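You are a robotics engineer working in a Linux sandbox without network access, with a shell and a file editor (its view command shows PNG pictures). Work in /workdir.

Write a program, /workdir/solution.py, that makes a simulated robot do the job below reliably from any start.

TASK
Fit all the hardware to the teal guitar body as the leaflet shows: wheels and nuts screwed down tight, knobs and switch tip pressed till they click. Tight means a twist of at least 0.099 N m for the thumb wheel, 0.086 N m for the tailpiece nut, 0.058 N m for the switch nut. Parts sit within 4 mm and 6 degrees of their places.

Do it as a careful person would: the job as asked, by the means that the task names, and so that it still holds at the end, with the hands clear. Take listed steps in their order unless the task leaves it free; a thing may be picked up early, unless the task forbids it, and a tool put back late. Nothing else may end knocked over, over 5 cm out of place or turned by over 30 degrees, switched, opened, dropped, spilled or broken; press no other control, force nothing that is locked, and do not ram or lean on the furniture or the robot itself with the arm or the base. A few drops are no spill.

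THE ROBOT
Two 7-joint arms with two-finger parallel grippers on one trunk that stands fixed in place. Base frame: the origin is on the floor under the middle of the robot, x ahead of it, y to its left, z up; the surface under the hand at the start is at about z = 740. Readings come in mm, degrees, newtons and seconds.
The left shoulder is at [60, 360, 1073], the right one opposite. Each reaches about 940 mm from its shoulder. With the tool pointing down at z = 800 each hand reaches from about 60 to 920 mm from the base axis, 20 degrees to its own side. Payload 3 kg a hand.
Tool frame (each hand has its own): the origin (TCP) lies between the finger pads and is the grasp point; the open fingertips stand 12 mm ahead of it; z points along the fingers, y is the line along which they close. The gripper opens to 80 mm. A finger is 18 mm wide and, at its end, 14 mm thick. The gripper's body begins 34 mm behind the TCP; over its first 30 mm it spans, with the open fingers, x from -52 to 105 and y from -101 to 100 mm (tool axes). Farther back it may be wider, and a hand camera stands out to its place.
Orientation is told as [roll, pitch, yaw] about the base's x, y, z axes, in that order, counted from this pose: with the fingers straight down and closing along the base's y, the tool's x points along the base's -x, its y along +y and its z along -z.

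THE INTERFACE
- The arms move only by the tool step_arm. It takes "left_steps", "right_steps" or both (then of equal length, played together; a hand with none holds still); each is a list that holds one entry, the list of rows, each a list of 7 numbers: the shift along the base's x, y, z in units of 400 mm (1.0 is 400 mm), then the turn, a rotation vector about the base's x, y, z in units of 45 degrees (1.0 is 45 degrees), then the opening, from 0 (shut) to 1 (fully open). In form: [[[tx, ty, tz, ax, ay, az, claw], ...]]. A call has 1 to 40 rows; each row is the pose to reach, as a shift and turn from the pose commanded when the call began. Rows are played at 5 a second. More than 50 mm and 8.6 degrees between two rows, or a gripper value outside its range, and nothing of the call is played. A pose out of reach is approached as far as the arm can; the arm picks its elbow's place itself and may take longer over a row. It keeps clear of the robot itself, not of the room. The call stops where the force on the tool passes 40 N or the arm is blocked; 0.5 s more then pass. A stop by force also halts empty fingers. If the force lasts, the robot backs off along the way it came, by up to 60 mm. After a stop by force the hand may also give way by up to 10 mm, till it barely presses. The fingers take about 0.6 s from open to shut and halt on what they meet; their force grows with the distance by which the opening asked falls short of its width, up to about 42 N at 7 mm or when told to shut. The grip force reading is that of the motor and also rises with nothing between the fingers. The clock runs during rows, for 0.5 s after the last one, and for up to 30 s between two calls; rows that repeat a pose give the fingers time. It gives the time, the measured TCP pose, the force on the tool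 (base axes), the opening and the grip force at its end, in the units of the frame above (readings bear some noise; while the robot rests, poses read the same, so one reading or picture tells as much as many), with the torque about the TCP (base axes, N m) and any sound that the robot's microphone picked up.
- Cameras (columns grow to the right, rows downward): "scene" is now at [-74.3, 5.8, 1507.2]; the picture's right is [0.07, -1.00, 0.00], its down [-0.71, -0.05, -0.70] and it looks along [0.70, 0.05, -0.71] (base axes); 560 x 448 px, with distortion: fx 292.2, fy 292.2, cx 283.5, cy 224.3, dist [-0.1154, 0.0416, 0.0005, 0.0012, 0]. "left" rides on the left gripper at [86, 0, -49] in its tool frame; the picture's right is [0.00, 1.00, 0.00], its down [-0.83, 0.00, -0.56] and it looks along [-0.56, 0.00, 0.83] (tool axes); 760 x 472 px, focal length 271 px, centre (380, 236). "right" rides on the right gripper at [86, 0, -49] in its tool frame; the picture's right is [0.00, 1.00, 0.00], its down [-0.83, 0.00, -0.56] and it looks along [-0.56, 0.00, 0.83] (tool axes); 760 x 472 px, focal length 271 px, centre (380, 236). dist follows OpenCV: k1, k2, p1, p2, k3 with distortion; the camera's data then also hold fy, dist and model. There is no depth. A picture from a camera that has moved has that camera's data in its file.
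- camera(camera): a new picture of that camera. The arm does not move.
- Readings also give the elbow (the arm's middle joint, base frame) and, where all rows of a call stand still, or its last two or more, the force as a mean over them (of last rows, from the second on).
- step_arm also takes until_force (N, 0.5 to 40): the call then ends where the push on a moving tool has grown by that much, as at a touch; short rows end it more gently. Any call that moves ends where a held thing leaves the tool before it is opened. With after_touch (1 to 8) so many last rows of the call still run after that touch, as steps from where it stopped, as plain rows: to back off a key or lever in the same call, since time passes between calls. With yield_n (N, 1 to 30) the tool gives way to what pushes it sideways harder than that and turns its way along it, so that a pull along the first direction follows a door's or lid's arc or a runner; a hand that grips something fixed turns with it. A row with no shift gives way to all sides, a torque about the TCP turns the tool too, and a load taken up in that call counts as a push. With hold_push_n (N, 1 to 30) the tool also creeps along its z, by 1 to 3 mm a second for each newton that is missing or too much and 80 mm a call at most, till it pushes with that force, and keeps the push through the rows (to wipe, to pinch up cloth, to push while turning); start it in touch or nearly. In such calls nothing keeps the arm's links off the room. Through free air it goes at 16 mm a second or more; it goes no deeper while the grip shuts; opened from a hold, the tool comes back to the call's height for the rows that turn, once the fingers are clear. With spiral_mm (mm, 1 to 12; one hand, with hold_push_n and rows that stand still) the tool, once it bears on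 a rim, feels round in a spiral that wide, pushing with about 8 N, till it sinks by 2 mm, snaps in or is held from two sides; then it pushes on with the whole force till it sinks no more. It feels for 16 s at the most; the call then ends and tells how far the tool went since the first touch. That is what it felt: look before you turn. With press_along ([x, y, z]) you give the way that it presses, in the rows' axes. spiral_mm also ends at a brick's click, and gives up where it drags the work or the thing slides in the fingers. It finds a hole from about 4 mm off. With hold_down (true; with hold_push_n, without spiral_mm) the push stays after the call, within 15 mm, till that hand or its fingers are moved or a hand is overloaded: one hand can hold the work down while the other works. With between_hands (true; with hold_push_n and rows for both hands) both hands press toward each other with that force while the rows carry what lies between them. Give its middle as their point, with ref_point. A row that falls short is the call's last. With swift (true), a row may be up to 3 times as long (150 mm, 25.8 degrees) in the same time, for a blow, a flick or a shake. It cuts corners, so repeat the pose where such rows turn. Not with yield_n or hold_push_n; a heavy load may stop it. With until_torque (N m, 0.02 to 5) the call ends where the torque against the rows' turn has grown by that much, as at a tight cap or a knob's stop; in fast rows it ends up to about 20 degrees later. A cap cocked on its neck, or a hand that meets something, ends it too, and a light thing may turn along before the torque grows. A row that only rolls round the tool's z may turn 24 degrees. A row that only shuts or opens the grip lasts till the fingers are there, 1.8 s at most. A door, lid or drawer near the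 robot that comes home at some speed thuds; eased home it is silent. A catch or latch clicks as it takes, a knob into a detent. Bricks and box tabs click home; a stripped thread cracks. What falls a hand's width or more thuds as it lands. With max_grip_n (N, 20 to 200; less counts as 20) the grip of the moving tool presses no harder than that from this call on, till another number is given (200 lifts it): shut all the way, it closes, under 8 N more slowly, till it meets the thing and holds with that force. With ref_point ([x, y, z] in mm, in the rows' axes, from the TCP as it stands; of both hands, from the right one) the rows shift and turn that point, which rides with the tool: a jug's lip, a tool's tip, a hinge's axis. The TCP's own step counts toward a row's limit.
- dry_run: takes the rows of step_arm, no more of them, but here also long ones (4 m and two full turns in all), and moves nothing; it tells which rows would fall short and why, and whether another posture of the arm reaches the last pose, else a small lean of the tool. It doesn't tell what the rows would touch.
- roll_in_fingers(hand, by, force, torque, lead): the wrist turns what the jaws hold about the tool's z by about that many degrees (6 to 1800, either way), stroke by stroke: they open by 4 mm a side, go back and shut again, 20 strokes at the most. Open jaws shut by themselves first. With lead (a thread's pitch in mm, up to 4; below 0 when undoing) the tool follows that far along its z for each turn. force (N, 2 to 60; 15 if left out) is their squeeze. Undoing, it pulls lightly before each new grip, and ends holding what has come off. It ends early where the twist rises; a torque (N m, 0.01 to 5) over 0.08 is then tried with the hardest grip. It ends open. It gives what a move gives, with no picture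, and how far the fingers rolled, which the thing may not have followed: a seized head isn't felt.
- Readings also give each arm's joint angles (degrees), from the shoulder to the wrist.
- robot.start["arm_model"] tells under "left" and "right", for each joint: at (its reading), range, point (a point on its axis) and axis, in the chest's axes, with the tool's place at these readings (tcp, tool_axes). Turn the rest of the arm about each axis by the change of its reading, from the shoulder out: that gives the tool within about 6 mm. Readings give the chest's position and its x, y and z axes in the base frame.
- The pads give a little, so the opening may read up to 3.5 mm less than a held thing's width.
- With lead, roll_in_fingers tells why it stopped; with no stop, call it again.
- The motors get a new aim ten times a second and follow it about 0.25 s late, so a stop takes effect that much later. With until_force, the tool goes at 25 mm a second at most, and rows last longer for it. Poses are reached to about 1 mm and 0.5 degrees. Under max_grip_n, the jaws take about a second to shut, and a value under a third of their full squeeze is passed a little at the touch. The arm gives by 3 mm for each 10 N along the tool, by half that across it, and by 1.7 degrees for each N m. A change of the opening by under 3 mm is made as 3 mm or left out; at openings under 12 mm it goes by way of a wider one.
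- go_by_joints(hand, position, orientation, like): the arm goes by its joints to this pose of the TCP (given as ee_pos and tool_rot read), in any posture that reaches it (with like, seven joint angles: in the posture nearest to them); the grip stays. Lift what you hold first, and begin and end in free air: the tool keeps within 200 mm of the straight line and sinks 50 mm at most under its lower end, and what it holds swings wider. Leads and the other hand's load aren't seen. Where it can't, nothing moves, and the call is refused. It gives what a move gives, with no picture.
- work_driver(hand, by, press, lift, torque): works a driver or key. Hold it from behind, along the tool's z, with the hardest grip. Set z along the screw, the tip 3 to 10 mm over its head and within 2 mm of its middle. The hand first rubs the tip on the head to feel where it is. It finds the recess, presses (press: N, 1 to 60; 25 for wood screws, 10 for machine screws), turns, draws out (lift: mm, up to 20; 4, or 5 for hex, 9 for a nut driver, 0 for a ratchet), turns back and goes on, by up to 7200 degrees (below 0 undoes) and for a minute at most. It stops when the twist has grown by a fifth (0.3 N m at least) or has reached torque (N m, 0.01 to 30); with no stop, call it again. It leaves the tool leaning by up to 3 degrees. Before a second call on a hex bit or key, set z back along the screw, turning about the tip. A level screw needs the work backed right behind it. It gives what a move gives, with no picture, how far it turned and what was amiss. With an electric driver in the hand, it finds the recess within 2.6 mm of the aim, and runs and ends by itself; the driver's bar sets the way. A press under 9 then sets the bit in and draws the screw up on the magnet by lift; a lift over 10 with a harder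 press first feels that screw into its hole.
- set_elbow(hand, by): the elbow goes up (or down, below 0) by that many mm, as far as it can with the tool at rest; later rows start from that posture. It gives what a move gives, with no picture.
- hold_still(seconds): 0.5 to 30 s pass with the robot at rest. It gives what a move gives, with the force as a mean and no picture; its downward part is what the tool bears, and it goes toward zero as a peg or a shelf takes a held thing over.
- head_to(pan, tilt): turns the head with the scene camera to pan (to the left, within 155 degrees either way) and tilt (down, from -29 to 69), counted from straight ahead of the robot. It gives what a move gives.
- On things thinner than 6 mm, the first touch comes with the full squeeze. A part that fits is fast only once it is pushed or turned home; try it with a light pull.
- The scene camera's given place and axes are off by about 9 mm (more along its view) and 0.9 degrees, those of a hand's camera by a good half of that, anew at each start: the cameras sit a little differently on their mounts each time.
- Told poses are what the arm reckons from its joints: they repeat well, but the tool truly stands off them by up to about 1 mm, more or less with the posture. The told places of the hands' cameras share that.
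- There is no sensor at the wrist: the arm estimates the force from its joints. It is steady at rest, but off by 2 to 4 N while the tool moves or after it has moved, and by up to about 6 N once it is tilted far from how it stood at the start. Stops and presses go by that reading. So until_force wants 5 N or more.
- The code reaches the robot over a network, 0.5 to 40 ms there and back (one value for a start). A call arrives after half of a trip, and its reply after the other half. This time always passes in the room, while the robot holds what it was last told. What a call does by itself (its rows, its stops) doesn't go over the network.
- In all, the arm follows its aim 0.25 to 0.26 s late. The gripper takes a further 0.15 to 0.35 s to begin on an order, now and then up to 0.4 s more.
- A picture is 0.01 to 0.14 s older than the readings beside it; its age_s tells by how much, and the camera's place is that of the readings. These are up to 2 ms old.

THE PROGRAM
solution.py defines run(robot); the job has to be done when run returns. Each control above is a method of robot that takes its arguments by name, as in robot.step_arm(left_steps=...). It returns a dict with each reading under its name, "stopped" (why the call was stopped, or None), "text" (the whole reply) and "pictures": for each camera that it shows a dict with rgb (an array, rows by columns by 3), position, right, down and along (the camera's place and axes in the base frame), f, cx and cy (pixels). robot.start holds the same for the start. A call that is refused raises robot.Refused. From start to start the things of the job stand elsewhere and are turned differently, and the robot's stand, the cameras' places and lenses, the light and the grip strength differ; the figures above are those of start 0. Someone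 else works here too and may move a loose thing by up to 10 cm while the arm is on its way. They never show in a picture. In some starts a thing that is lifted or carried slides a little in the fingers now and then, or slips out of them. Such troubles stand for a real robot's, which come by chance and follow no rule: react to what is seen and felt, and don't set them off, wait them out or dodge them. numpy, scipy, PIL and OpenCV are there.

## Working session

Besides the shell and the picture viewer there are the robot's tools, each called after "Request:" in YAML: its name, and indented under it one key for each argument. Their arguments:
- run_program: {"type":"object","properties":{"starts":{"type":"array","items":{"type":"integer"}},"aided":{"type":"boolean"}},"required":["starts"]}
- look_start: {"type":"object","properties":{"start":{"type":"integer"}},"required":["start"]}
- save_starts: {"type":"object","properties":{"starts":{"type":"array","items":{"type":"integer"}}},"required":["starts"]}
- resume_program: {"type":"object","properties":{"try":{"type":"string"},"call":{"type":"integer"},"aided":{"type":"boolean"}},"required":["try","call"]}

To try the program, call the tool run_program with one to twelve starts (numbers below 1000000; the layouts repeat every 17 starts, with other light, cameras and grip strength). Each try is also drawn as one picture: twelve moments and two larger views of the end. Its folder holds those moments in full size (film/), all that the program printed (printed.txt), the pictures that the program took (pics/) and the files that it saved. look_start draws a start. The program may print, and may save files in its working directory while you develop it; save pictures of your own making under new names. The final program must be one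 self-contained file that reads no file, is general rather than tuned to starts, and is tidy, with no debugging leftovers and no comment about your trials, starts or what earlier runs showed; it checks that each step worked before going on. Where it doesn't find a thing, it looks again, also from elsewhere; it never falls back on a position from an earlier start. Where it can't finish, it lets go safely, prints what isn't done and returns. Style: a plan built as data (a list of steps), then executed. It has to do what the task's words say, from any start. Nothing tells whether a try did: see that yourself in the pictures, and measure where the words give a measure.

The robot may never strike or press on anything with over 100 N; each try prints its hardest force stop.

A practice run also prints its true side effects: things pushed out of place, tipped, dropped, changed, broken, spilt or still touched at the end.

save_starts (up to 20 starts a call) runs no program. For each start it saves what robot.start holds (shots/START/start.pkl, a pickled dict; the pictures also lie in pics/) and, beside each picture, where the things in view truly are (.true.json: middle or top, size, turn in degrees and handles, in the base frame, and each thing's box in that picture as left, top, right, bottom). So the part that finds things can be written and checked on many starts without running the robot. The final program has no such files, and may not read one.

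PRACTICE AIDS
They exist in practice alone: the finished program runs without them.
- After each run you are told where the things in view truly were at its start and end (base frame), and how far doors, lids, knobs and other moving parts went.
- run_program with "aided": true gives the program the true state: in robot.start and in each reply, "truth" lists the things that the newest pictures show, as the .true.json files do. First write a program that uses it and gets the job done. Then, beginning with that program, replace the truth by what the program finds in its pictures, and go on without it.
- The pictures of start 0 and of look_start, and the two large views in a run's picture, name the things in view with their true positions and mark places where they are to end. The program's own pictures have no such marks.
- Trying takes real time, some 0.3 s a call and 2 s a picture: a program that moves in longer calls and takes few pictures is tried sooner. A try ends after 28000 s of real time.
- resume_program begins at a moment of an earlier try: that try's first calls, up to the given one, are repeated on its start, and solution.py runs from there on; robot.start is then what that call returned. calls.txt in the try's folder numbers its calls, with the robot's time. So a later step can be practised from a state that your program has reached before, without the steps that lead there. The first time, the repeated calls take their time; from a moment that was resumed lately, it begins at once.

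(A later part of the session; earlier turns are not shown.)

```bash
cd /workdir; cat src/70_job.py
```

```text
# ---------------------------------------------------------------------------------------------
# The job
# ---------------------------------------------------------------------------------------------

TRIES = 8
SPOT_CONTRAST = 0.27


class Job:
    """`arm` is the arm at work. Parts of the `upset` kinds may have fallen, and may lie any way up."""

    def __init__(self, robot):
        self.robot, self.bench = robot, Bench()
        self.arms = [Arm(robot, 'left'), Arm(robot, 'right')]
        self.to_do, self.upset = list(PLAN), set()

    # Getting about

    def arms_near(self, point):
        return sorted(self.arms, key=lambda arm: apart(arm.shoulder, point))

    def withdraw(self, arm):
        """Draws the hand up from among the things."""
        top = self.bench.above(arm.aim, arm.held)
        if top[2] > arm.aim[2] + 2:
            arm.go(top, stride=20)

    def drive(self, arm, goal, opening):
        """Takes the hand to the goal. An arm whose joints have wound up is unwound first, far from the leaflet."""
        bench, gap = self.bench, arm.gap if opening is None else opening
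        self.withdraw(arm)
        way = bench.route(arm, goal, gap)
        if bench.front and (abs(arm.joints[0]) > 120 or way is None and abs(arm.joints[4]) > 70):
            note('unwind', arm.side, arm.joints)
            arm.go(np.r_[min(arm.aim[0], bench.front + 150), arm.aim[1], arm.rest[2], arm.aim[3:]])
            arm.unwind()
            way = bench.route(arm, goal, gap)
        if way is None:
            bench.out_of_reach.append((arm, goal))
            raise Trouble(f'no way is clear for the {arm.side} hand')
        arm.opening = arm.opening if opening is None else opening
        arm.move(*way)

    def park(self, arm):
        if np.abs(arm.aim - arm.rest).max() > 10:
            self.drive(arm, arm.rest, None)

    def travel(self, arm, goal, opening=None):
        """Parks the other arm and takes this hand to the goal."""
        self.park(self.arms[arm is self.arms[0]])
        self.arm = arm
        self.drive(arm, goal, opening)

    def look_from(self, eye, pitch, yaw=0.0, opening=80, arm=None):
        """A view from that point, or from as near to it as the hand has room and reach."""
        arm = arm or self.arms_near(eye)[0]
        wanted = camera_aim(eye, yaw, pitch)
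        for aim in np.linspace(wanted, (450, 300 * arm.sign, *wanted[2:]), 15):
            if arm.reaches(aim, 0.5) and self.bench.clearance([aim], opening) > 15:
                break
        self.travel(arm, aim, opening)
        return arm.look()

    # Looking

    def spot_body(self):
        """Roughly where the body lies, as the scene camera sees it with the arms out of the way."""
        for arm in self.arms:
            self.park(arm)
        for pan, tilt in ((0, 50), (30, 45), (-30, 45), (0, 65)):
            self.robot.head_to(pan=pan, tilt=tilt)
            centre = spot_teal(View(self.robot.camera(camera='scene')['pictures']['scene']))
            if centre is not None:
                return centre
        raise Trouble('the guitar body is not in sight')

    def calibrate_camera(self, arm):
        """Finds the body, and how this hand's camera sits on its mount. Gives a view of the body."""
        for height in (190, 170, 210):
            centre = self.spot_body() if self.bench.body is None or height != 190 else self.bench.body.frame[:3, 3]
            views = [self.look_from(carry(pose(centre, yaw), (-85, 0, height)), 0, yaw, opening, arm)
                     for yaw, opening in ((0, 80), (-90 * arm.sign, 24))]
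            mount, body = mount_from_pads(views), Body(None)
            views[0].remount(mount)
            body.frame, _ = body.search(views[0], centre[:2], 90, range(0, 360, 3))
            mount, share = calibrate(views, body, mount)
            note('calibrated', arm.side, mount, share, body.frame[:3, 3], heading(body.frame))
            if share > 0.68:
                arm.mount, self.bench.body = mount, body
                return views[0]
        raise Trouble(f"the {arm.side} camera doesn't show the guitar body clearly")

    def survey(self):
        """Finds the body, the table, the leaflet and the loose parts."""
        bench = self.bench
        middle = [self.calibrate_camera(arm) for arm in self.arms]
        x, y = bench.body.frame[:2, 3]
        views = {sign: [self.look_from((x + dx, y + sign * dy, z), pitch) for dx, dy, z, pitch in
                        ((-140, 140, 1010, 25), (-75, 350, 1070, 20))] for sign in (-1, 1)}
        wide = [views[-1][1], views[1][1]]
        front = find_table_front(wide, bench.body) or find_table_front(
            [self.look_from((x - 170, y + dy, 1030), 20) for dy in (300, -300)], bench.body)
        if front is None:
            raise Trouble("the table's edge is not in sight")
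        sides = [find_table_side(views[sign], front, y, sign) for sign in (-1, 1)]
        leaflet, share = find_leaflet(middle + wide, front + 600, bench.body)
        note('room', front, sides, leaflet[:2, 3], heading(leaflet), share)
        if share > 0.5:
            bench.furnish(front, sides, leaflet, 420)
        else:
            bench.furnish(front, sides, pose((front + 365, y, TABLE)), 700)
        for sign in (1, -1):
            views[sign].append(self.look_from((x + 75, y + sign * 350, 1020), 0))
            self.take_stock(views[sign], (front + 295, y + sign * 290), (295, 290))

    def models(self, kinds):
        """The ways in which parts of these kinds may lie, as far as they are still wanted."""
        return [kind.lying(tilt) for kind in kinds if any(step.kind is kind for step in self.to_do)
                for tilt in (0, 90, *kind.slants) if tilt == kind.tilt or kind in self.upset and kind.may_tip]

    def take_stock(self, views, centre, half):
        """Brings the list of loose parts up to date within a patch of the table."""
        bench, screens = self.bench, self.bench.body.bulk
        within_patch = [part for part in bench.loose if (np.abs(part.middle[:2] - centre) < half).all() and not part.on_body]
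        seen = [appraise(part, views, screens) for part in within_patch]
        seen += find_parts(views, self.models(KINDS), centre, half, TABLE, bench.may_lie, screens)
        parts = [part for part in bench.loose if part not in within_patch] + list(map(bench.as_known, seen))
        bench.note_parts(likeliest(parts, [step.kind for step in self.to_do]))
        note('stock', [(part.kind.name, part.tilt + part.askew, *part.middle.round().tolist(), round(float(part.score), 2)) for part in bench.loose])

    def take_stock_of_body(self, views):
        """Brings the list of loose parts up to date on the body. A part is the likelier, the more teal it hides."""
        bench, body, wanted = self.bench, self.bench.body, [step.kind for step in self.to_do]
        bulk, bares = body.bulk, [body.bare(view) for view in views]
        masks = [np.dstack([bare, bare * ~view.teal]) for view, bare in zip(views, bares)]

        def hiding(part):
            """The share that it hides of the teal behind it, less what a small part in a pocket is granted."""
            core = carry(part.frame, part.kind.solid.core())
            seen = [(view, mask, unhidden(core, view.eye, bulk)) for view, mask in zip(views, masks)]
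            bare, hidden = sum((view.sample(view.project(points[None]), mask)[0].sum(0) / len(core)
                                for view, mask, points in seen if len(points)), np.zeros(2))
            return (hidden + 0.09 * part.solid.round) / (bare + 0.3) - 0.3

        def allowed(part):
            return bench.may_lie(part) and hiding(part) > -0.1

        def rated(parts):
            return [bench.as_known(replace(part, score=part.score + 0.3 * hiding(part))) for part in parts if allowed(part)]
        levels = [(body.frame[:3, 3], 200)] + [(carry(body.frame, pocket.frame[:3, 3]), 36) for pocket in POCKETS]
        parts = [part for part in bench.loose if not part.on_body]
        for at, half in levels:
            parts += rated(find_parts(views, self.models(self.upset), at[:2], half, at[2], allowed, bulk + body.solids))
        for kind in self.upset:
            found = [part for part in likeliest(parts, wanted) if part.kind is kind]
            if sum(part.score > 0.75 + 0.15 * part.on_body for part in found) < wanted.count(kind):
                parts += rated(find_askew(views, kind, body, [part.middle for part in found if part.on_body]))
        bench.note_parts(likeliest(parts, wanted))
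        note('stock', [(part.kind.name, part.tilt + part.askew, *part.middle.round().tolist(), round(float(part.score), 2)) for part in bench.loose])

    def look_round(self, point):
        """Takes stock of the table round a point, from two sides."""
        views = [self.look_from((point[0] + dx, point[1] + dy, z), pitch)
                 for dx, dy, z, pitch in ((-110, 50, 980, 10), (-20, -50, 970, 25))]
        self.take_stock(views, point[:2], (150, 170))

    def look_again(self, part):
        """Takes stock of the body or the table, wherever the part was last seen."""
        if part.on_body:
            self.look_over_body()
        else:
            self.look_round(part.middle)

    def searches(self, kind):
        """The looks that cover the table and the body, beginning near the hand."""
        middle = self.bench.body.frame[1, 3]
        patches = [(self.bench.front + dx, middle + dy) for dx in (130, 400) for dy in (400, 140, -140, -400)]
        way = [self.arm.aim]
        while patches:
            patches.sort(key=lambda patch: apart(patch, way[-1]))
            way.append(patches.pop(0))
            yield functools.partial(self.look_round, way[-1])
        yield self.look_over_body

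    def find(self, kind, searches):
        """The likeliest loose part of a kind, first of all one on the body. While one is missing, it is searched for."""
        wanted = [step.kind for step in self.to_do].count(kind)
        while len(self.bench.parts_of(kind, 0.6 if kind in self.upset else 0.45)) < wanted:
            self.upset.add(kind)
            search = next(searches, None)
            if search is None:
                break
            search()
        if not self.bench.parts_of(kind, 0):
            raise Trouble(f'no {kind.name} is in sight')
        return max(self.bench.parts_of(kind, 0), key=lambda part: part.score + (part.on_body and part.score > 0.6))

    def look_over_body(self):
        """Finds the body anew, wherever it has gone, and any loose part that lies on it."""
        body, views = self.bench.body, []
        for along, back, pitch in ((-80, 60, 10), (-25, 145, 0), (60, 50, 10), (115, 145, 0)):
            view = self.look_from(carry(body.frame, (along, 0, 190)) - (back, 0, 0), pitch)
            frame, share = body.track(view, body.frame)
            if share < 0.6:
                frame, share = body.search(view, body.frame[:2, 3], 130, heading(body.frame) + np.arange(-60, 61, 3))
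            note('body anew', frame[:3, 3], heading(frame), share)
            if share > 0.55:
                body.frame, views = frame, views + [view]
        if not views:
            raise Trouble('the guitar body is not where it was')
        self.take_stock_of_body(views)

    def track_body(self, view, doubtful=()):
        """Follows the body's small shifts in a close view. The doubtful solids may stand on it."""
        body = self.bench.body
        body.doubtful = doubtful
        frame, share = body.track(view, pose((*body.frame[:2, 3], BODY_TOP), heading(body.frame)))
        note('track', frame[:3, 3], heading(frame), share)
        if share < 0.45:
            raise Trouble('the guitar body is not where it was')
        body.frame = frame

    def which_way_up(self, part):
        """The part as it really lies, judged by the end at which its hole or its poles show."""
        face, guesses, contrasts = 1 if part.kind.spots[0][2] else -1, (part, part.reversed), {}
        for side in (face, -face):
            way = self.bench.viewpoint(self.arms_near(part.middle), part.middle, carry(part.ground, (100 * side, 0, 130)))
            if way is None or max(contrasts.values(), default=0) > 1.5 * SPOT_CONTRAST:
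                break
            self.travel(*way, 80)
            view = self.arm.look()
            sight = (view.eye - part.middle) / np.linalg.norm(view.eye - part.middle)
            for guess in guesses:
                if face * guess.frame[:3, 2] @ sight > 0.35:
                    contrast = spot_contrast(refine(guess, [view], reaches=(7, 5, 3, 2, 1.5)), view)
                    contrasts[guess] = max(contrast, contrasts.get(guess, 0))
        note('which way', part.kind.name, part.tilt, [round(contrasts.get(guess, -1), 2) for guess in guesses])
        best = max(guesses, key=lambda guess: contrasts.get(guess, SPOT_CONTRAST))
        self.bench.exchange(part, best)
        return best

    def inspect(self, arm, part):
        """Looks closely at a loose part. Gives it as it really is and lies, or None if it is gone."""
        view, base = arm.look(), part.ground[2, 3]
        screens = self.bench.body.bulk + self.bench.body.solids

        def fitted(kind, near):
            guess = near if part.askew else kind.lying(part.tilt, (*near.middle[:2], base), heading(part.ground))
            reaches = (7, 5, 3, 2, 1.5) if near is part else (4, 3, 2, 1.5)
            return appraise(refine(guess, [view], screens, reaches, (1.5,) * 6 if part.askew else None), [view], screens)
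        nearby = [part, *itertools.islice(propose(view, part, part.middle[:2], 16, base), 0 if part.askew else 4)]
        match, fit = max(((shape_match(fit, view, screens)[0], fit) for fit in (fitted(part.kind, near) for near in nearby)),
                         key=lambda pair: pair[0])
        trusted = part.score > 0.65
        fit.score = max(fit.score, 0.8 * match * trusted)
        rivals = [fitted(kind, fit) for kind in KINDS if kind is not part.kind and kind.solid.round == part.solid.round
                  and np.allclose(kind.solid.half[:2], part.solid.half[:2], rtol=0.3) and not (part.tilt or part.on_body)]
        best = max([fit, *rivals], key=lambda guess: guess.score + 0.1 * (trusted and guess is fit))
        note('inspect', part.kind.name, best.middle, best.middle - part.middle, round(match, 2), [(g.kind.name, round(g.score, 2)) for g in [fit, *rivals]])
        seen = [best] if best.score > 0.4 else []
        self.bench.exchange(part, *seen)
        return best if seen else None

    def height_in_place(self, arm, step, heights):
        """The height at which the view shows the step's part at its place, near one of these; or None."""
        view, body = arm.look(), self.bench.body
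        self.track_body(view, [step.kind.solid.placed(step.frame(height)) for height in heights])
        screens = body.bulk + [solid.placed(body.frame) for solid in body.parts.values()]
        fits = [refine(Part(step.kind, body.frame @ step.frame(height)), [view], screens, (4, 3, 2, 1.5),
< truncated lines 271-272 >
...(fit, view, screens)[0], fit) for fit in fits), key=lambda pair: pair[0])
        match += 0.4 * (step.kind.colour == 'orange') * (colour_match(fit, view) - 0.5)
        x, y, height = within(body.frame, fit.frame[:3, 3])
        note('in place', step.kind.name, round(match, 2), np.array([x - step.place[0], y - step.place[1], height]))
        return height if match > (0.49 if fit.solid.round else 0.7) and apart((x, y), step.place) < 2.5 else None

    # Handling

    def pick_up(self, step):
        """Gets a part for the step into a hand that can set it in, moving or righting it first if need be."""
        bench, searches = self.bench, self.searches(step.kind)
        for _ in range(TRIES + 2):
            part = self.find(step.kind, searches)
            if part.kind.spots and not part.askew and part.tilt % 90 == 0 and (part.tilt or part.kind in self.upset):
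                part = self.which_way_up(part)
            way = bench.way_to_take(self.arms_near(part.middle), part, step)
            if way is None:
                self.draw_clear(part)
                part.score = min(part.score, 0.4)
                bench.misses.append(part)
                self.look_again(part)
                continue
            arm, grip, put_down = way
            note('way', step.kind.name, part.middle, part.tilt, arm.side, grip, put_down)
            aim = arm.wind(grip.aim(part))
            self.travel(arm, bench.above(aim), grip.opening(part))
            if not arm.feel_to(backed(aim, aim[2] + 42)):
                raise Trouble(f'something stands in the way to the {step.kind.name}')
            seen = self.inspect(arm, part)
            if seen is None:
                bench.misses.append(part)
                self.look_again(part)
            elif (seen.kind is part.kind and apart(seen.middle, part.middle) < 6
                  and abs(wrap(heading(seen.ground) - heading(part.ground))) < 15):
                self.take(arm, seen, grip)
                if put_down is None:
                    bench.level = CARRY_LEVEL
                    return arm
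                self.put_down(arm, put_down)
        raise Trouble(f'the {step.kind.name} could not be picked up')

    def draw_clear(self, part):
        """Presses on a part that lies close by a wall, and draws it to where the fingers can get round it."""
        way = self.bench.way_to_draw(self.arms_near(part.middle), part)
        note('drag', part.middle, way and (way[0].side, *way[1:]))
        if way:
            arm, aim, end = way
            self.travel(arm, self.bench.above(aim), 0)
            if arm.feel_to(aim) and not arm.feel_to(lifted(aim, -9), stride=2):
                arm.go(np.r_[end[:2], arm.aim[2:]], stride=2, hold_push_n=10)
            arm.go(lifted(arm.aim, 15))

    def take(self, arm, part, grip):
        """Lowers the open hand round the part, shuts it and lifts."""
        aim = arm.wind(grip.aim(part))
        if not arm.feel_to(backed(aim, aim[2] + 35), aim) and arm.aim[2] > aim[2] + 1.5:
            self.bench.bad_aims.append(aim)
            raise Trouble(f'the fingers met something beside the {part.kind.name}')
        if not part.askew and part.top < aim[2] - fingers_below(aim[4]) + 2:
            arm.go(lifted(aim, -1.3))
        held = grip.held(part, arm.aim)
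        arm.close()
        note('took', part.kind.name, arm.aim - aim, arm.gap)
        self.bench.exchange(part)
        unsure = grip.skew or part.askew or part.tilt and part.kind.long
        if not (arm.gap > 0.6 * grip.width(part) if unsure else arm.spans(grip.width(part))):
            self.bench.misses.append(part)
            self.bench.bad_aims.append(aim)
            arm.open(grip.opening(part))
            raise Trouble(f'the fingers did not get hold of the {part.kind.name}')
        arm.held = held
        arm.move(lifted(aim, 12), self.bench.above(lifted(aim, 12), held), stride=15)

    def put_down(self, arm, aim):
        """Puts the held part down at the aim, and notes where it lies."""
        held = arm.held
        self.travel(arm, self.bench.above(lifted(aim, 12), held))
        arm.feel_to(lifted(aim, 12), aim)
        if arm.aim[2] > aim[2] + 12:
            self.bench.lumps.append(Solid((30, 20), pose((*aim[:2], TABLE))))
            raise Trouble('something lies where a part was to be put down')
        part = held.kind.lying(held.tilt, (*carry(arm.tool, held.middle)[:2], TABLE), heading(arm.tool @ held.ground))
        arm.open(arm.gap + 14)
        self.bench.level = max(self.bench.level, part.top + 12)
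        self.withdraw(arm)
        self.bench.loose.append(part)
        if part.tilt != ON_END:
            self.look_round(part.middle)

    def check_hold(self, arm, view):
        """Corrects how the part sits in the fingers, where the view shows that clearly."""
        fit = refine(Part(arm.held.kind, view.tool @ arm.held.frame), [view], (), (8, 6, 4, 3, 2, 1.5),
                     (1.5, 1.5, 1.0, 0.01, 2, 0.5))
        match, _ = shape_match(fit, view)
        seen = Part(fit.kind, np.linalg.inv(view.tool) @ fit.frame)
        note('hold', round(match, 2), seen.middle - arm.held.middle,
             Rotation.from_matrix(seen.frame[:3, :3] @ arm.held.frame[:3, :3].T).as_rotvec(degrees=True), arm.gap)
        if match > 0.4:
            arm.held = replace(arm.held, frame=pose((seen.middle - arm.held.middle) * (1, 0, 1)) @ arm.held.frame)
        view.blinds += [fit.solid]

    def set_in(self, arm, step):
        """Sets the held part in at its place and lets go of it."""
        bench = self.bench
        yaw = bench.seat_yaw(arm, step, arm.held, -2)
        if yaw is None:
            raise Trouble(f'there is no room to set the {step.kind.name} in')

        def aim(height):
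            return bench.seat_aim(arm, step, arm.held, yaw, height)

        def depth():
            return within(bench.body.frame, carry(arm.tool, arm.held.frame[:3, 3]))[2]
        for _ in range(3):
            over = aim(CARRY_LEVEL - BODY_TOP)
            self.travel(arm, np.r_[over[:4], max(over[4], 0)])
            view = arm.look()
            self.check_hold(arm, view)
            self.track_body(view)
            over = aim(CARRY_LEVEL - BODY_TOP)
            arm.move(over)
            sank = arm.feel_to(aim(step.entry + 3)) and arm.feel_to(aim(step.start), stride=2)
            note('lowered', sank, depth(), arm.aim - aim(step.start), arm.push)
            if depth() > step.entry - 2:
                arm.stay(10, hold_push_n=8, spiral_mm=3, press_along=[0, 0, -1])
                note('spiral', depth(), arm.aim - aim(step.start), arm.push)
            if arm.aim[2] - aim(step.start)[2] < max(2.5, 0.4 * (step.entry - step.start)):
                arm.open(arm.gap + 6)
                arm.go(lifted(arm.aim, 12), bench.above(lifted(arm.aim, 12)), stride=15)
                return
            arm.go(over, stride=15)
        raise Trouble(f'the {step.kind.name} does not go in')

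    def hand_over_place(self, step, height, opening):
        """Brings an upright hand over the step's place. Gives the arm and the aims that it has room for."""
        choices = [(arm, self.bench.upright_aims(arm, step, height, opening)) for arm in self.arms]
        arm, aims = max(choices, key=lambda choice: min(len(choice[1]), 15) + 0.5 * (choice[0] is self.arm))
        if not aims:
            raise Trouble(f'no hand has room over the {step.kind.name}')
        centre = self.bench.body.frame[:3, 3]
        facing = min(aims, key=lambda aim: apart(carry(pose(aim[:3], aim[3]), (60, 0, 0)), centre)
                     + (0.3 * abs(aim[3] - arm.aim[3]) if arm is self.arm else 0))
        self.travel(arm, self.bench.above(facing), opening)
        return arm, aims

    def screw(self, step):
        """Runs the part down with a light grip, then tightens it till the twist is well over what is asked."""
        kind = step.kind
        width, lowest = kind.solid.size[0], step.seat + 0.3 * kind.solid.height + FINGERTIP
        arm, aims = self.hand_over_place(step, lowest, width + 8)
        height = self.height_in_place(arm, step, (step.start, step.seat))
        if height is None:
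            raise Trouble(f'the {kind.name} is not on its thread')
        first = np.r_[carry(self.bench.body.frame, (*step.place, lowest + step.lead)), aims[-1][3:]]
        sweep = first[3] - aims[0][3]
        arm.move(lifted(first, arm.aim[2] - first[2]))
        if not arm.feel_to(first):
            raise Trouble(f'the fingers met something beside the {kind.name}')

        def grasp(force):
            arm.close(force)
            if not arm.spans(width):
                raise Trouble(f'the fingers did not get hold of the {kind.name}')

        def stroke(force, by, swing):
            """Turns the part, and tells the twist that falls away as the fingers open."""
            if arm.aim[3] - by < first[3] - sweep - 2:
                arm.roll(first[3] - arm.aim[3], arm.aim[2] - first[2])
                arm.move(first)
            grasp(force)
            arm.roll(-by, step.lead * by / 360, swing)
            twist = arm.twist
            arm.open(width + 8)
            note('stroke', force, by, round(twist - arm.twist, 3), arm.aim[:3] - first[:3])
            return twist - arm.twist

        def pull():
            """Tries the part with a light pull. One that lies upside down sinks past the thread, and comes off."""
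            grasp(FIRM_GRIP)
            gripped = arm.aim
            if arm.feel_to(lifted(gripped, 8), stride=1) and arm.spans(width):
                loose = kind.lying(180 * sunk, carry(self.bench.body.frame, (*step.place, height)))
                arm.held = Grip(0).held(loose, gripped)
                raise Trouble(f'the {kind.name} does not take its thread')
            arm.open(width + 8)
            arm.move(gripped)
        turns, sunk = (step.start - step.seat) / step.lead + 0.3, height < (step.start + step.seat) / 2
        if sunk:
            pull()
        for force, share in ((FIRM_GRIP, 1), (FULL_GRIP, 0.3), (FULL_GRIP, 0.7)):
            for _ in range(int(np.ceil(360 * share * turns / sweep))):
                stroke(LIGHT_GRIP, sweep, 23)
            tight = (count for count in range(6) if stroke(force, 12, 2.5) > step.tight + 0.04)
            if len(list(itertools.islice(tight, 2))) == 2:
                self.withdraw(arm)
                return
            pull()
        raise Trouble(f'the {kind.name} does not come tight')

    def press(self, step):
        """Presses on the part with the shut fingers, harder and harder, till it clicks."""
        top = step.start + step.kind.solid.height + FINGERTIP
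        arm, _ = self.hand_over_place(step, top, 50)
        height = self.height_in_place(arm, step, (step.start, step.start + 4))
        if height is None:
            raise Trouble(f'the {step.kind.name} is not on its shaft')
        at = carry(self.bench.body.frame, (*step.place, top))
        arm.move(np.r_[at[:2], max(arm.aim[2], at[2] + 14), arm.aim[3:]])
        arm.close(LIGHT_GRIP)
        arm.feel_to(np.r_[at[:2], at[2] - 6, arm.aim[3:]], stride=2)
        for _ in range(25):
            note('press', arm.aim[2] - at[2], arm.push, arm.clicked)
            if arm.clicked or arm.push > 37 or not arm.go(lifted(arm.aim, -1.5)):
                break
        arm.go(np.r_[at[:2], at[2] + 20, arm.aim[3:]], stride=15)
        if not arm.clicked:
            raise Trouble(f'the {step.kind.name} did not click')

    def is_in(self, step, heights, proofs=1):
        """Looks whether the step's part is at its place, at about one of these heights, in so many of three views."""
        arm, aims = self.hand_over_place(step, self.bench.level - BODY_TOP + FINGERTIP, 80)
        for spare, aim in ((2, None), (1, aims[len(aims) // 4]), (0, aims[3 * len(aims) // 4])):
            if aim is not None:
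                self.travel(arm, self.bench.above(aim))
            height = self.height_in_place(arm, step, heights)
            proofs -= height is not None and min(heights) - 2.5 < height < max(heights) + 2.5
            if not 0 < proofs <= spare:
                break
        return proofs == 0

    def recover(self, step, mishap):
        """Frees the hand and sees how things stand after a trouble. Tells whether the part is at its place."""
        self.upset.add(step.kind)
        self.bench.level = CARRY_LEVEL + (0 if step.kind.solid.round else 32)
        self.let_go()
        self.look_over_body()
        if self.is_in(step, (step.start, step.seat), 2):
            place = carry(self.bench.body.frame, (*step.place, 0))
            self.bench.note_parts([part for part in self.bench.loose if apart(part.middle, place) > 8])
            return True
        self.look_round(mishap)
        return False

    def carry_out(self, step):
        """Does one step of the plan, and tries again after a trouble."""
        mishap = None
        for _ in range(TRIES):
            try:
                if mishap is None or not self.recover(step, mishap):
                    for arm in self.arms:
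                        arm.clicked = False
                    self.set_in(self.pick_up(step), step)
                if step.finish != 'rest':
                    getattr(self, step.finish)(step)
                if not self.is_in(step, (step.seat,)):
                    raise Trouble(f'the {step.kind.name} is not seated')
                self.bench.body.parts[step] = step.kind.solid.placed(step.frame(step.seat))
                self.bench.level = CARRY_LEVEL
                self.bench.note_parts([part for part in self.bench.loose if not part.on_body])
                self.to_do.remove(step)
                return
            except Trouble as trouble:
                print(f'{step.kind.name}: {trouble}; looking again')
                mishap = self.arm.aim[:3]
        raise Trouble(f'the {step.kind.name} could not be fitted')

    def let_go(self):
        """Frees the working hand: a held part goes on the table, anything else stays where it is."""
        arm = self.arm
        if arm.held is None and arm.opening == 0 and arm.gap > 3:
            arm.open(arm.gap + 8)
        self.withdraw(arm)
        for _ in range(3):
            if arm.held:
                with contextlib.suppress(Trouble, StopIteration):
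                    self.put_down(arm, next(self.bench.put_downs(arm, arm.held, arm.aim))[0])


def run(robot):
    job = Job(robot)
    try:
        job.survey()
        for step in PLAN:
            job.carry_out(step)
            note('DONE', step.kind.name)
    except Trouble as trouble:
        print(f'Stopping: {trouble}.')
    with contextlib.suppress(Trouble):
        job.let_go()
    for arm in job.arms:
        with contextlib.suppress(Trouble):
            job.park(arm)
    print('Not done: ' + ', '.join(step.kind.name for step in job.to_do) if job.to_do else 'All the hardware is fitted.')
```

```bash
cd /workdir; cat src/60_bench.py
```

```text
# ---------------------------------------------------------------------------------------------
# What is known of the table, and planning among those things
# ---------------------------------------------------------------------------------------------

CARRY_LEVEL = BODY_TOP + 42
STEEPEST, FLATTEST = 50, -30


@dataclass(frozen=True)
class Grip:
    """A way to take a part: the tool's yaw from the part's, a skew on top of that, and its pitch.

    The TCP lies `along` from the part's middle, and the open fingers leave `room` on each side.
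    They span the whole part, or pinch the `wall` on that side (1 or -1) of its window. A part that
    is askew is taken `rise` over its middle. One that is put down from this grip is tilted less by `righting`.
    """
    turn: float
    pitch: float = 0.0
    skew: float = 0.0
    along: float = 0.0
    room: float = 7.0
    righting: int = 0
    wall: int = 0
    rise: float = 0.0

    def width(self, part):
        """The size of what comes between the fingers."""
        axis = 0 if self.turn % 180 else 1
        whole = part.kind.extent(part.tilt)[axis]
        return (whole - part.kind.solid.window[axis]) / 2 if self.wall else whole

    def slope(self, part):
        """The sine of the part's slope from one finger to the other."""
        return abs((part.ground @ pose(yaw=self.turn))[2, 1])

    def spot(self, part):
        """The middle of what comes between the fingers, in the frame under the part."""
        across = self.wall * (replace(self, wall=0).width(part) - self.width(part)) / 2
        return carry(pose(yaw=self.turn), (self.along, across, part.kind.extent(part.tilt)[2] / 2))

    def aim(self, part):
        """Where the hand takes the part. One that sticks out of a pocket can be taken by its ends, from outside it."""
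        (x, y, z), base, height = carry(part.ground, self.spot(part)), part.ground[2, 3], part.kind.extent(part.tilt)[2]
        hold = max(0.6 * height, height - 15) if part.tilt % 180 or self.righting else part.kind.hold
        by_its_ends = part.tilt == 90 and self.turn % 180 and part.top > BODY_TOP + 5
        lowest = max(base if part.on_body else TABLE, BODY_TOP if by_its_ends else 0) + fingers_below(self.pitch) + 0.8
        return np.array([x, y, z + self.rise if part.askew else max(base + hold, lowest),
                         heading(part.ground) + self.turn + self.skew, self.pitch])

    def opening(self, part):
        skew, lean = np.radians(abs(self.skew)), self.slope(part) * part.kind.extent(part.tilt)[2]
        return min(80, round(self.width(part) / np.cos(skew) + FINGER_WIDTH * np.tan(skew) + lean + 2 * self.room))

    def held(self, part, aim):
        """The part in the tool's frame, once the fingers have closed at the aim and squared it."""
        tool, (x, _, z) = tool_pose(aim), part.ground[:3, 2] @ pose(yaw=aim[3])[:3, :3]
        spot, turn = carry(part.ground, self.spot(part)), self.turn % (part.turns or 1)
        squared = part.kind.lying(part.tilt, -carry(pose(yaw=-self.turn), self.spot(part)), -turn)
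        frame = np.linalg.inv(tool) @ pose(spot, aim[3], np.degrees(np.arctan2(x, z))) @ squared.frame
        frame[1, 3] -= within(tool, spot)[1]
        return Part(part.kind, frame, part.tilt - self.righting)


def turns_of(part):
    """The yaws from the part's own at which the fingers span it."""
    return (90, 270) if part.kind.long else range(0, 360, 90 if part.turns else 15)


def grips_of(part, pitches, skews=(0,), alongs=(0,)):
    """Groups of grips with these pitches, skews and offsets, the plainest first."""
    ways = sorted(itertools.product(pitches, skews, alongs), key=lambda way: np.abs(way).sum())
    return [[Grip(turn, pitch, *way, room) for turn in turns_of(part)
             for way in set(itertools.product((skew, -skew), (along, -along)))]
            for (pitch, skew, along), room in itertools.product(ways, (7, 4))]


def leaning_grips(part):
    """Groups of grips for a part that is askew, at which both pads meet it. The deepest come first."""
    height = part.kind.extent(part.tilt)[2]
    sides = [(turn, 0) for turn in turns_of(part)]
    sides += itertools.product((0, 90, 180, 270), (1, -1)) if part.kind.solid.window else ()
    over_middle = carry(part.frame, part.kind.solid.corners())[:, 2].max() - part.middle[2]
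    rises = [rise for rise in sorted({6, 10, height / 2 + 8, 18}) if rise < over_middle + FINGERTIP - 4]
    groups = [[Grip(turn, pitch, 0, offset, room, 0, wall, rise) for turn, wall in sides for offset in {along, -along}]
              for pitch, rise, along, room in itertools.product((0, 15, -15, 30), rises, (0, 6, 20), (7, 4))]
    groups = [[grip for grip in grips if grip.slope(part) * grip.width(part) < height / 2 + 4
               and abs(grip.along) < 0.3 * replace(grip, turn=grip.turn + 90, wall=0).width(part)] for grips in groups]
    return [grips for grips in groups if grips]


def useful_grips(part):
    """Groups of grips with which the part can be set in or, where it has fallen over, be righted.

    A long part is righted by standing it on its end, and taking it anew from there.
    """
    if part.askew:
        return []
    if part.tilt == 0:
        return grips_of(part, (0, 10, -10, 20, -20))
    if part.tilt == part.kind.tilt:
        return [[Grip(0, STEEPEST)]]
    if part.tilt == ON_END:
        return [[Grip(90, STEEPEST - 90, along=-6, righting=ON_END)], [Grip(270, FLATTEST + 90, along=6, righting=ON_END)]]
    if part.kind.long:
        return [[Grip(90, STEEPEST, along=part.kind.solid.half[1] - 15, righting=part.tilt - ON_END)]]
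    turns = range(0, 360, part.turns or 15)
    return [[Grip(turn, STEEPEST, along=5, room=room, righting=90) for turn in turns] for room in (7, 4)]


def moving_grips(part):
    """Groups of grips with which the part can be moved to another spot."""
    if part.askew:
        return leaning_grips(part)
    alongs = (0, 15, 30) if part.kind.long else (0, 4, 8)
    return grips_of(part, (0, 10, -10, 20, -20, 30, -28, 38, 46, 50), (0, 20, 35, 50) if part.turns else (0,), alongs)


class Bench:
    """The body, the loose parts and the fixed things, and ways for a hand among them.

    `misses` are parts that were taken to be there and could not be had, and `bad_aims` grips that
    failed. `level` is the height at which a hand passes over everything.
    """

    def __init__(self):
        self.body, self.front, self.sides, self.leaflet = None, None, None, None
        self.loose, self.fixtures, self.stand, self.lumps = [], [], [], []
        self.caution, self.level = 1.0, CARRY_LEVEL
        self.out_of_reach, self.misses, self.bad_aims = [], [], []

    def furnish(self, front, sides, leaflet, width):
        """Takes note of the table, and of the wall, the sill and the leaflet with its prop, with margins."""
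        self.front, self.sides = front, sides
        self.leaflet = span((0, 195), (-width / 2, width / 2), (0, 300)).placed(leaflet)
        self.fixtures = [span((front + 595, 2000), (-2000, 2000), (0, 2000)),
                         span((front + 534, 2000), (leaflet[1, 3], 2000), (847, 888))]
        self.fixtures += [span((-4, depth), (-half, half), (-8, 301)).placed(leaflet @ LEAFLET_FACE)
                          for depth, half in ((12, width / 2 + 3), (180, width / 2 - 80))]

    def note_parts(self, parts):
        """Takes these as the loose parts. A part that lies on its stand tells where that is."""
        self.loose = parts
        for part in parts:
            if part.on_stand and part.score > 0.45:
                self.stand = [Solid(size, pose((*part.middle[:2], TABLE))) for size in ((60, 9), (24, 26))]

    def parts_of(self, kind, least):
        """The loose parts of a kind that have at least that score."""
        return [part for part in self.loose if part.kind is kind and part.score > least]

    def exchange(self, part, *others):
        """Takes these, or nothing, in the place of a loose part."""
        self.note_parts([known for known in self.loose if known is not part] + list(others))

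    def missed(self, part):
        """How often a part of that kind was missed there. A miss of one that lay otherwise counts half."""
        return sum(1 if miss.tilt == part.tilt else 0.5 for miss in self.misses
                   if miss.kind is part.kind and np.linalg.norm(miss.middle - part.middle) < 5)

    def as_known(self, part):
        """A part just seen, as it was put down if its two ends look alike, and less likely for each miss there."""
        exchanged = any(known.kind is part.kind and apart(known.middle, part.middle) < 22
                        and known.frame[:3, 2] @ part.frame[:3, 2] < -0.5 for known in self.loose)
        return replace(part.reversed if exchanged and not part.kind.spots else part, score=part.score * 0.8 ** self.missed(part))

    def may_lie(self, part):
        """Whether a loose part can lie like that: on bare table, on its stand, on the body or in a pocket."""
        point, (x, y, base) = part.middle[None], part.ground[:3, 3]
        if part.askew:
            return part.on_body and part.ground[2, 2] > 0.5
        if not part.on_body:
            return (self.front < x < self.front + 590 and self.sides[0] < y < self.sides[1]
                    and self.body.off_outline(point)[0] > 4 and self.leaflet.distance(point)[0] > 2
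                    and (part.on_stand or all(solid.distance(point)[0] > 0 for solid in self.stand)))
        pocket = self.body.pocket_at(point[0], 0 if base < BODY_TOP - 10 else -8) if part.solid.round else None
        return (abs(base - (pocket or self.body).frame[2, 3]) < 3 and self.body.off_outline(point)[0] < 0
                and all(solid.distance(point)[0] > 4 for solid in self.body.solids))

    @property
    def solids(self):
        loose = [part.solid for part in self.loose if part.score > 0.45]
        return self.fixtures + self.stand + self.lumps + loose + (self.body.solids if self.body else [])

    def clearance(self, aims, opening, held=None):
        """The least room round the hand and what it holds, at these aims.

        Room over the table counts tenfold, as its height is well known.
        """
        points = hand_points(round(opening))
        points = np.vstack([points, held.solid.surface(8)]) if held else points
        points = np.vstack([carry(tool_pose(aim), points) for aim in aims])
        low = points[points[:, 2] < self.level + 10]
        rooms = [30, 10 * (points[:, 2].min() - TABLE)] + [solid.distance(points).min() for solid in self.fixtures]
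        if len(low) and self.body:
            rooms.append(self.body.room(low).min())
            bounds = span(*zip(low.min(0), low.max(0)))
            rooms += [solid.distance(low).min() for solid in self.solids[len(self.fixtures):]
                      if bounds.distance(solid.frame[None, :3, 3])[0] < 30 + max(solid.size)]
        return min(rooms)

    def above(self, aim, held=None):
        """The aim, drawn back till the hand and what it holds pass over everything."""
        points = hand_points(40) if held is None else np.vstack([hand_points(40), held.solid.surface(30)])
        return backed(aim, aim[2] + self.level - carry(tool_pose(aim), points)[:, 2].min())

    def approach_room(self, arm, aim, opening):
        """The room that the open hand has on its way down to the aim; none at all where it doesn't reach."""
        top = self.above(aim)
        if not (arm.reaches(aim, self.caution) and arm.reaches(top, self.caution / 2)) or any(
                other is arm and (np.abs(goal - top) < 25).all() for other, goal in self.out_of_reach):
            return -np.inf
        room = self.clearance([aim], opening)
        if room < -3:
            return room
        return min(room, self.clearance(between([aim, top], 20, 1), opening))

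    def route(self, arm, goal, opening):
        """Aims that lead the hand from where it is to the goal, clear of everything; or None."""
        start, level = arm.aim, max(arm.aim[2], goal[2])
        need = min(6, *(self.clearance([aim], opening, arm.held) - 1 for aim in (start, goal)))
        depths = (420, 520) if self.front is None else self.front + np.array([300, 220, 140, 60])
        detours = [[np.r_[x, start[1], level, a[3:]], np.r_[x, goal[1], level, b[3:]]]
                   for a, b in ((start, goal), (start, start), (goal, goal)) for x in depths]
        for spare in (0.0, None):
            for detour in [[]] + detours:
                stations = between([start, *detour, goal], 20, 10)
                if ((spare is None or all(arm.reaches(aim, spare) for aim in stations))
                        and all(self.clearance([aim], opening, arm.held) >= need for aim in stations)
                        and arm.can_follow([*detour, goal])):
                    return [*detour, goal]
        return None

    def best_grip(self, arm, part, grips):
        """Of these grips the one with most room that winds the wrist least, or None."""
        def merit(grip):
            aim = arm.wind(grip.aim(part))
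            failed = any((np.abs(wrap(aim - bad, np.array([1e4, 1e4, 1e4, 180, 360]))) < (3, 3, 3, 25, 5)).all() for bad in self.bad_aims)
            room = -np.inf if failed else self.approach_room(arm, aim, grip.opening(part))
            return -np.inf if room < 2.5 * self.caution else min(room, grip.room - 0.7) - abs(aim[3] - arm.bearing(aim)) / 150
        merits = [merit(grip) for grip in grips]
        return grips[int(np.argmax(merits))] if np.isfinite(max(merits)) else None

    def seat_aim(self, arm, step, held, yaw, height):
        """The aim that brings the held part to a height over its place, as far as the fingers allow."""
        aim = arm.wind(aim_of(self.body.frame @ step.frame(height, yaw) @ np.linalg.inv(held.frame)))
        return lifted(aim, max(0, self.body.frame[2, 3] + fingers_below(aim[4]) + 0.9 - aim[2]))

    def seat_yaw(self, arm, step, held, least):
        """The yaw on the body at which that hand sets the held part in best, with at least that room; or None."""
        def merit(yaw):
            aim = self.seat_aim(arm, step, held, yaw, step.start)
            over = self.seat_aim(arm, step, held, yaw, CARRY_LEVEL - BODY_TOP)
            room = self.approach_room(arm, aim, held.width + 5) if arm.reaches(over) else -np.inf
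            view_off = apart(carry(pose(aim[:3], aim[3]), (60, 0, 0)), self.body.frame[:3, 3])
            return -np.inf if room < least else min(room, 7) - view_off / 60 - abs(aim[3] - arm.bearing(aim)) / 150
        yaws = range(0, 360, 15) if step.kind.solid.round else (0, 180)
        merits = [merit(yaw) for yaw in yaws]
        return yaws[int(np.argmax(merits))] if np.isfinite(max(merits)) else None

    def useful_grip(self, arms, part, step):
        """An arm and a grip that take the part and set it in or right it; or None."""
        for arm, grips in itertools.product(arms, useful_grips(part)):
            grip = self.best_grip(arm, part, grips)
            if grip and (grip.righting or self.seat_yaw(arm, step, grip.held(part, grip.aim(part)), 0) is not None):
                return arm, grip
        return None

    def table_room(self, spots):
        """How far these spots on the table are from its front edge and from all that stands on it."""
        return np.min([spots[:, 0] - self.front, self.body.off_outline(spots)]
                      + [solid.distance(spots) for solid in (self.leaflet, *self.solids)], axis=0)

    def way_to_draw(self, arms, part):
        """An arm, an aim at which its shut fingers press on the part, and a freer place to draw them to; or None."""
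        others, pocket = copy.copy(self), self.body.pocket_at(part.middle)
        others.loose = [other for other in self.loose if other is not part]
        if part.askew or part.solid.window or part.on_body and not (pocket and part.solid.round):
            return None
        if part.on_body:
            offset, leeway = within(pocket.frame, part.middle) * (1, 1, 0), pocket.half - (15.5, 10.5, 0)
            start = np.clip(offset, -leeway, leeway)
            start, end = carry(pocket.frame, [start, np.clip(start - offset, -leeway, leeway)])
            starts, yaws = [start], heading(pocket.frame) + np.array([90, -90])
        else:
            ends = circle(*part.middle, 36)[:, :3]
            end = ends[others.table_room(ends).argmax()]
            starts, yaws = list(np.linspace(part.middle, end, 11)[1:4]), range(0, 360, 15)
        for start in starts:
            ways = [(arm, arm.wind(np.r_[start[:2], part.top + FINGERTIP + 4, yaw, 0])) for arm in arms for yaw in yaws]
            merits = [min(others.approach_room(arm, aim, 0), 6) - abs(arm.winding(aim)) / 500 for arm, aim in ways]
            if max(merits) > (-1 if start is starts[-1] else 2):
                return (*ways[int(np.argmax(merits))], end)
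        return None

    def put_downs(self, arm, held, near):
        """Aims at which the hand can put the held part on bare table, nearest first, and the part as it would lie."""
        _, _, _, turn, pitch = aim_of(np.linalg.inv(held.ground))
        pitch, spare = (pitch, 0.7) if held.tilt == ON_END else (np.clip(pitch, FLATTEST, STEEPEST), 2)
        in_hand = replace(held, frame=tool_pose((0, 0, 0, turn, pitch)) @ held.frame)
        bottom = carry(in_hand.frame, held.kind.solid.corners())[:, 2].min()
        offset = np.r_[-in_hand.middle[:2], max(0.3 - bottom, fingers_below(pitch) + 0.8)]
        spots = level_grid((self.front + 210, np.mean(self.sides)), (130, np.ptp(self.sides) / 2 - 90), 28, TABLE + 4)
        spots = spots.reshape(-1, 3)
        room = self.table_room(spots) - max(held.kind.solid.size) / 2
        costs = np.linalg.norm(spots[:, :2] - near[:2], axis=1) - 6 * np.minimum(room, 45)
        for spot in spots[[i for i in np.argsort(costs) if room[i] > 12]]:
            for yaw in sorted(range(-180, 180, 30), key=abs):
                part = held.kind.lying(held.tilt, (*spot[:2], TABLE), yaw)
                aim = arm.wind(np.r_[carry(part.ground, offset), yaw + turn, pitch])
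                if arm.reaches(aim, spare) and self.approach_room(arm, aim, min(80, held.width + 20)) > 5:
                    yield aim, part

    def way_to_take(self, arms, part, step):
        """An arm and a grip for the part, and an aim to put it down at if it can't be set in at once; or None.

        Grips with little to spare are left out while the part may still be drawn clear.
        """
        useful = self.useful_grip(arms, part, step)
        if useful and not useful[1].righting:
            return (*useful, None)
        daring, others = copy.copy(self), copy.copy(self)
        daring.caution, others.loose = 0.25, [other for other in self.loose if other is not part and not other.on_body]
        benches = (self, daring) if part.on_body or self.missed(part) or not self.way_to_draw(arms, part) else (self,)
        ways = ((arm, grip) for bench, arm, grips in itertools.product(benches, arms, moving_grips(part))
                if (grip := bench.best_grip(arm, part, grips)))
        near = (part.middle + 2 * carry(self.body.frame, (*step.place, 0))) / 3
        for arm, grip in itertools.islice(itertools.chain([useful] if useful else [], ways), 8):
            put_downs = others.put_downs(arm, grip.held(part, grip.aim(part)), near)
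            for aim, staged in itertools.islice(put_downs, 0, 600, 1 if part.turns or grip.righting else 5):
                if others.useful_grip([arm] if staged.tilt == ON_END else arms, staged, step):
                    return arm, grip, aim
        return None

    def viewpoint(self, arms, point, eye):
        """An arm and an aim that have the point in sight from near the eye; or None."""
        ways = [(arm, arm.wind(self.above(np.r_[carry(pose(point, yaw), (shift, 0, 0)), yaw, pitch])))
                for arm in arms for yaw in range(0, 360, 20) for pitch, shift in ((0, 0), (25, 0), (50, 0), (50, 45))]
        ways.sort(key=lambda way: np.linalg.norm(carry(tool_pose(way[1]), HAND_CAMERA[:3, 3]) - eye) + 25 * arms.index(way[0]))
        return next((way for way in ways if self.approach_room(*way, 80) > 8), None)

    def upright_aims(self, arm, step, height, opening):
        """The longest run of yaws at which the upright hand has room over the step's place, as aims."""
        at = carry(self.body.frame, (*step.place, height))
        aims = [np.r_[at, arm.bearing(at) + wound, 0] for wound in arm.mid_wrist + np.arange(-144, 145, 12)]
        free = [arm.reaches(aim, 0.5) and arm.reaches(self.above(aim), 0.5)
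                and self.clearance([aim, lifted(aim, 15)], opening) > 1 for aim in aims]
        runs = [[aim for aim, _ in run] for fits, run in itertools.groupby(zip(aims, free), lambda pair: pair[1]) if fits]
        return max(runs, key=len, default=[])
```

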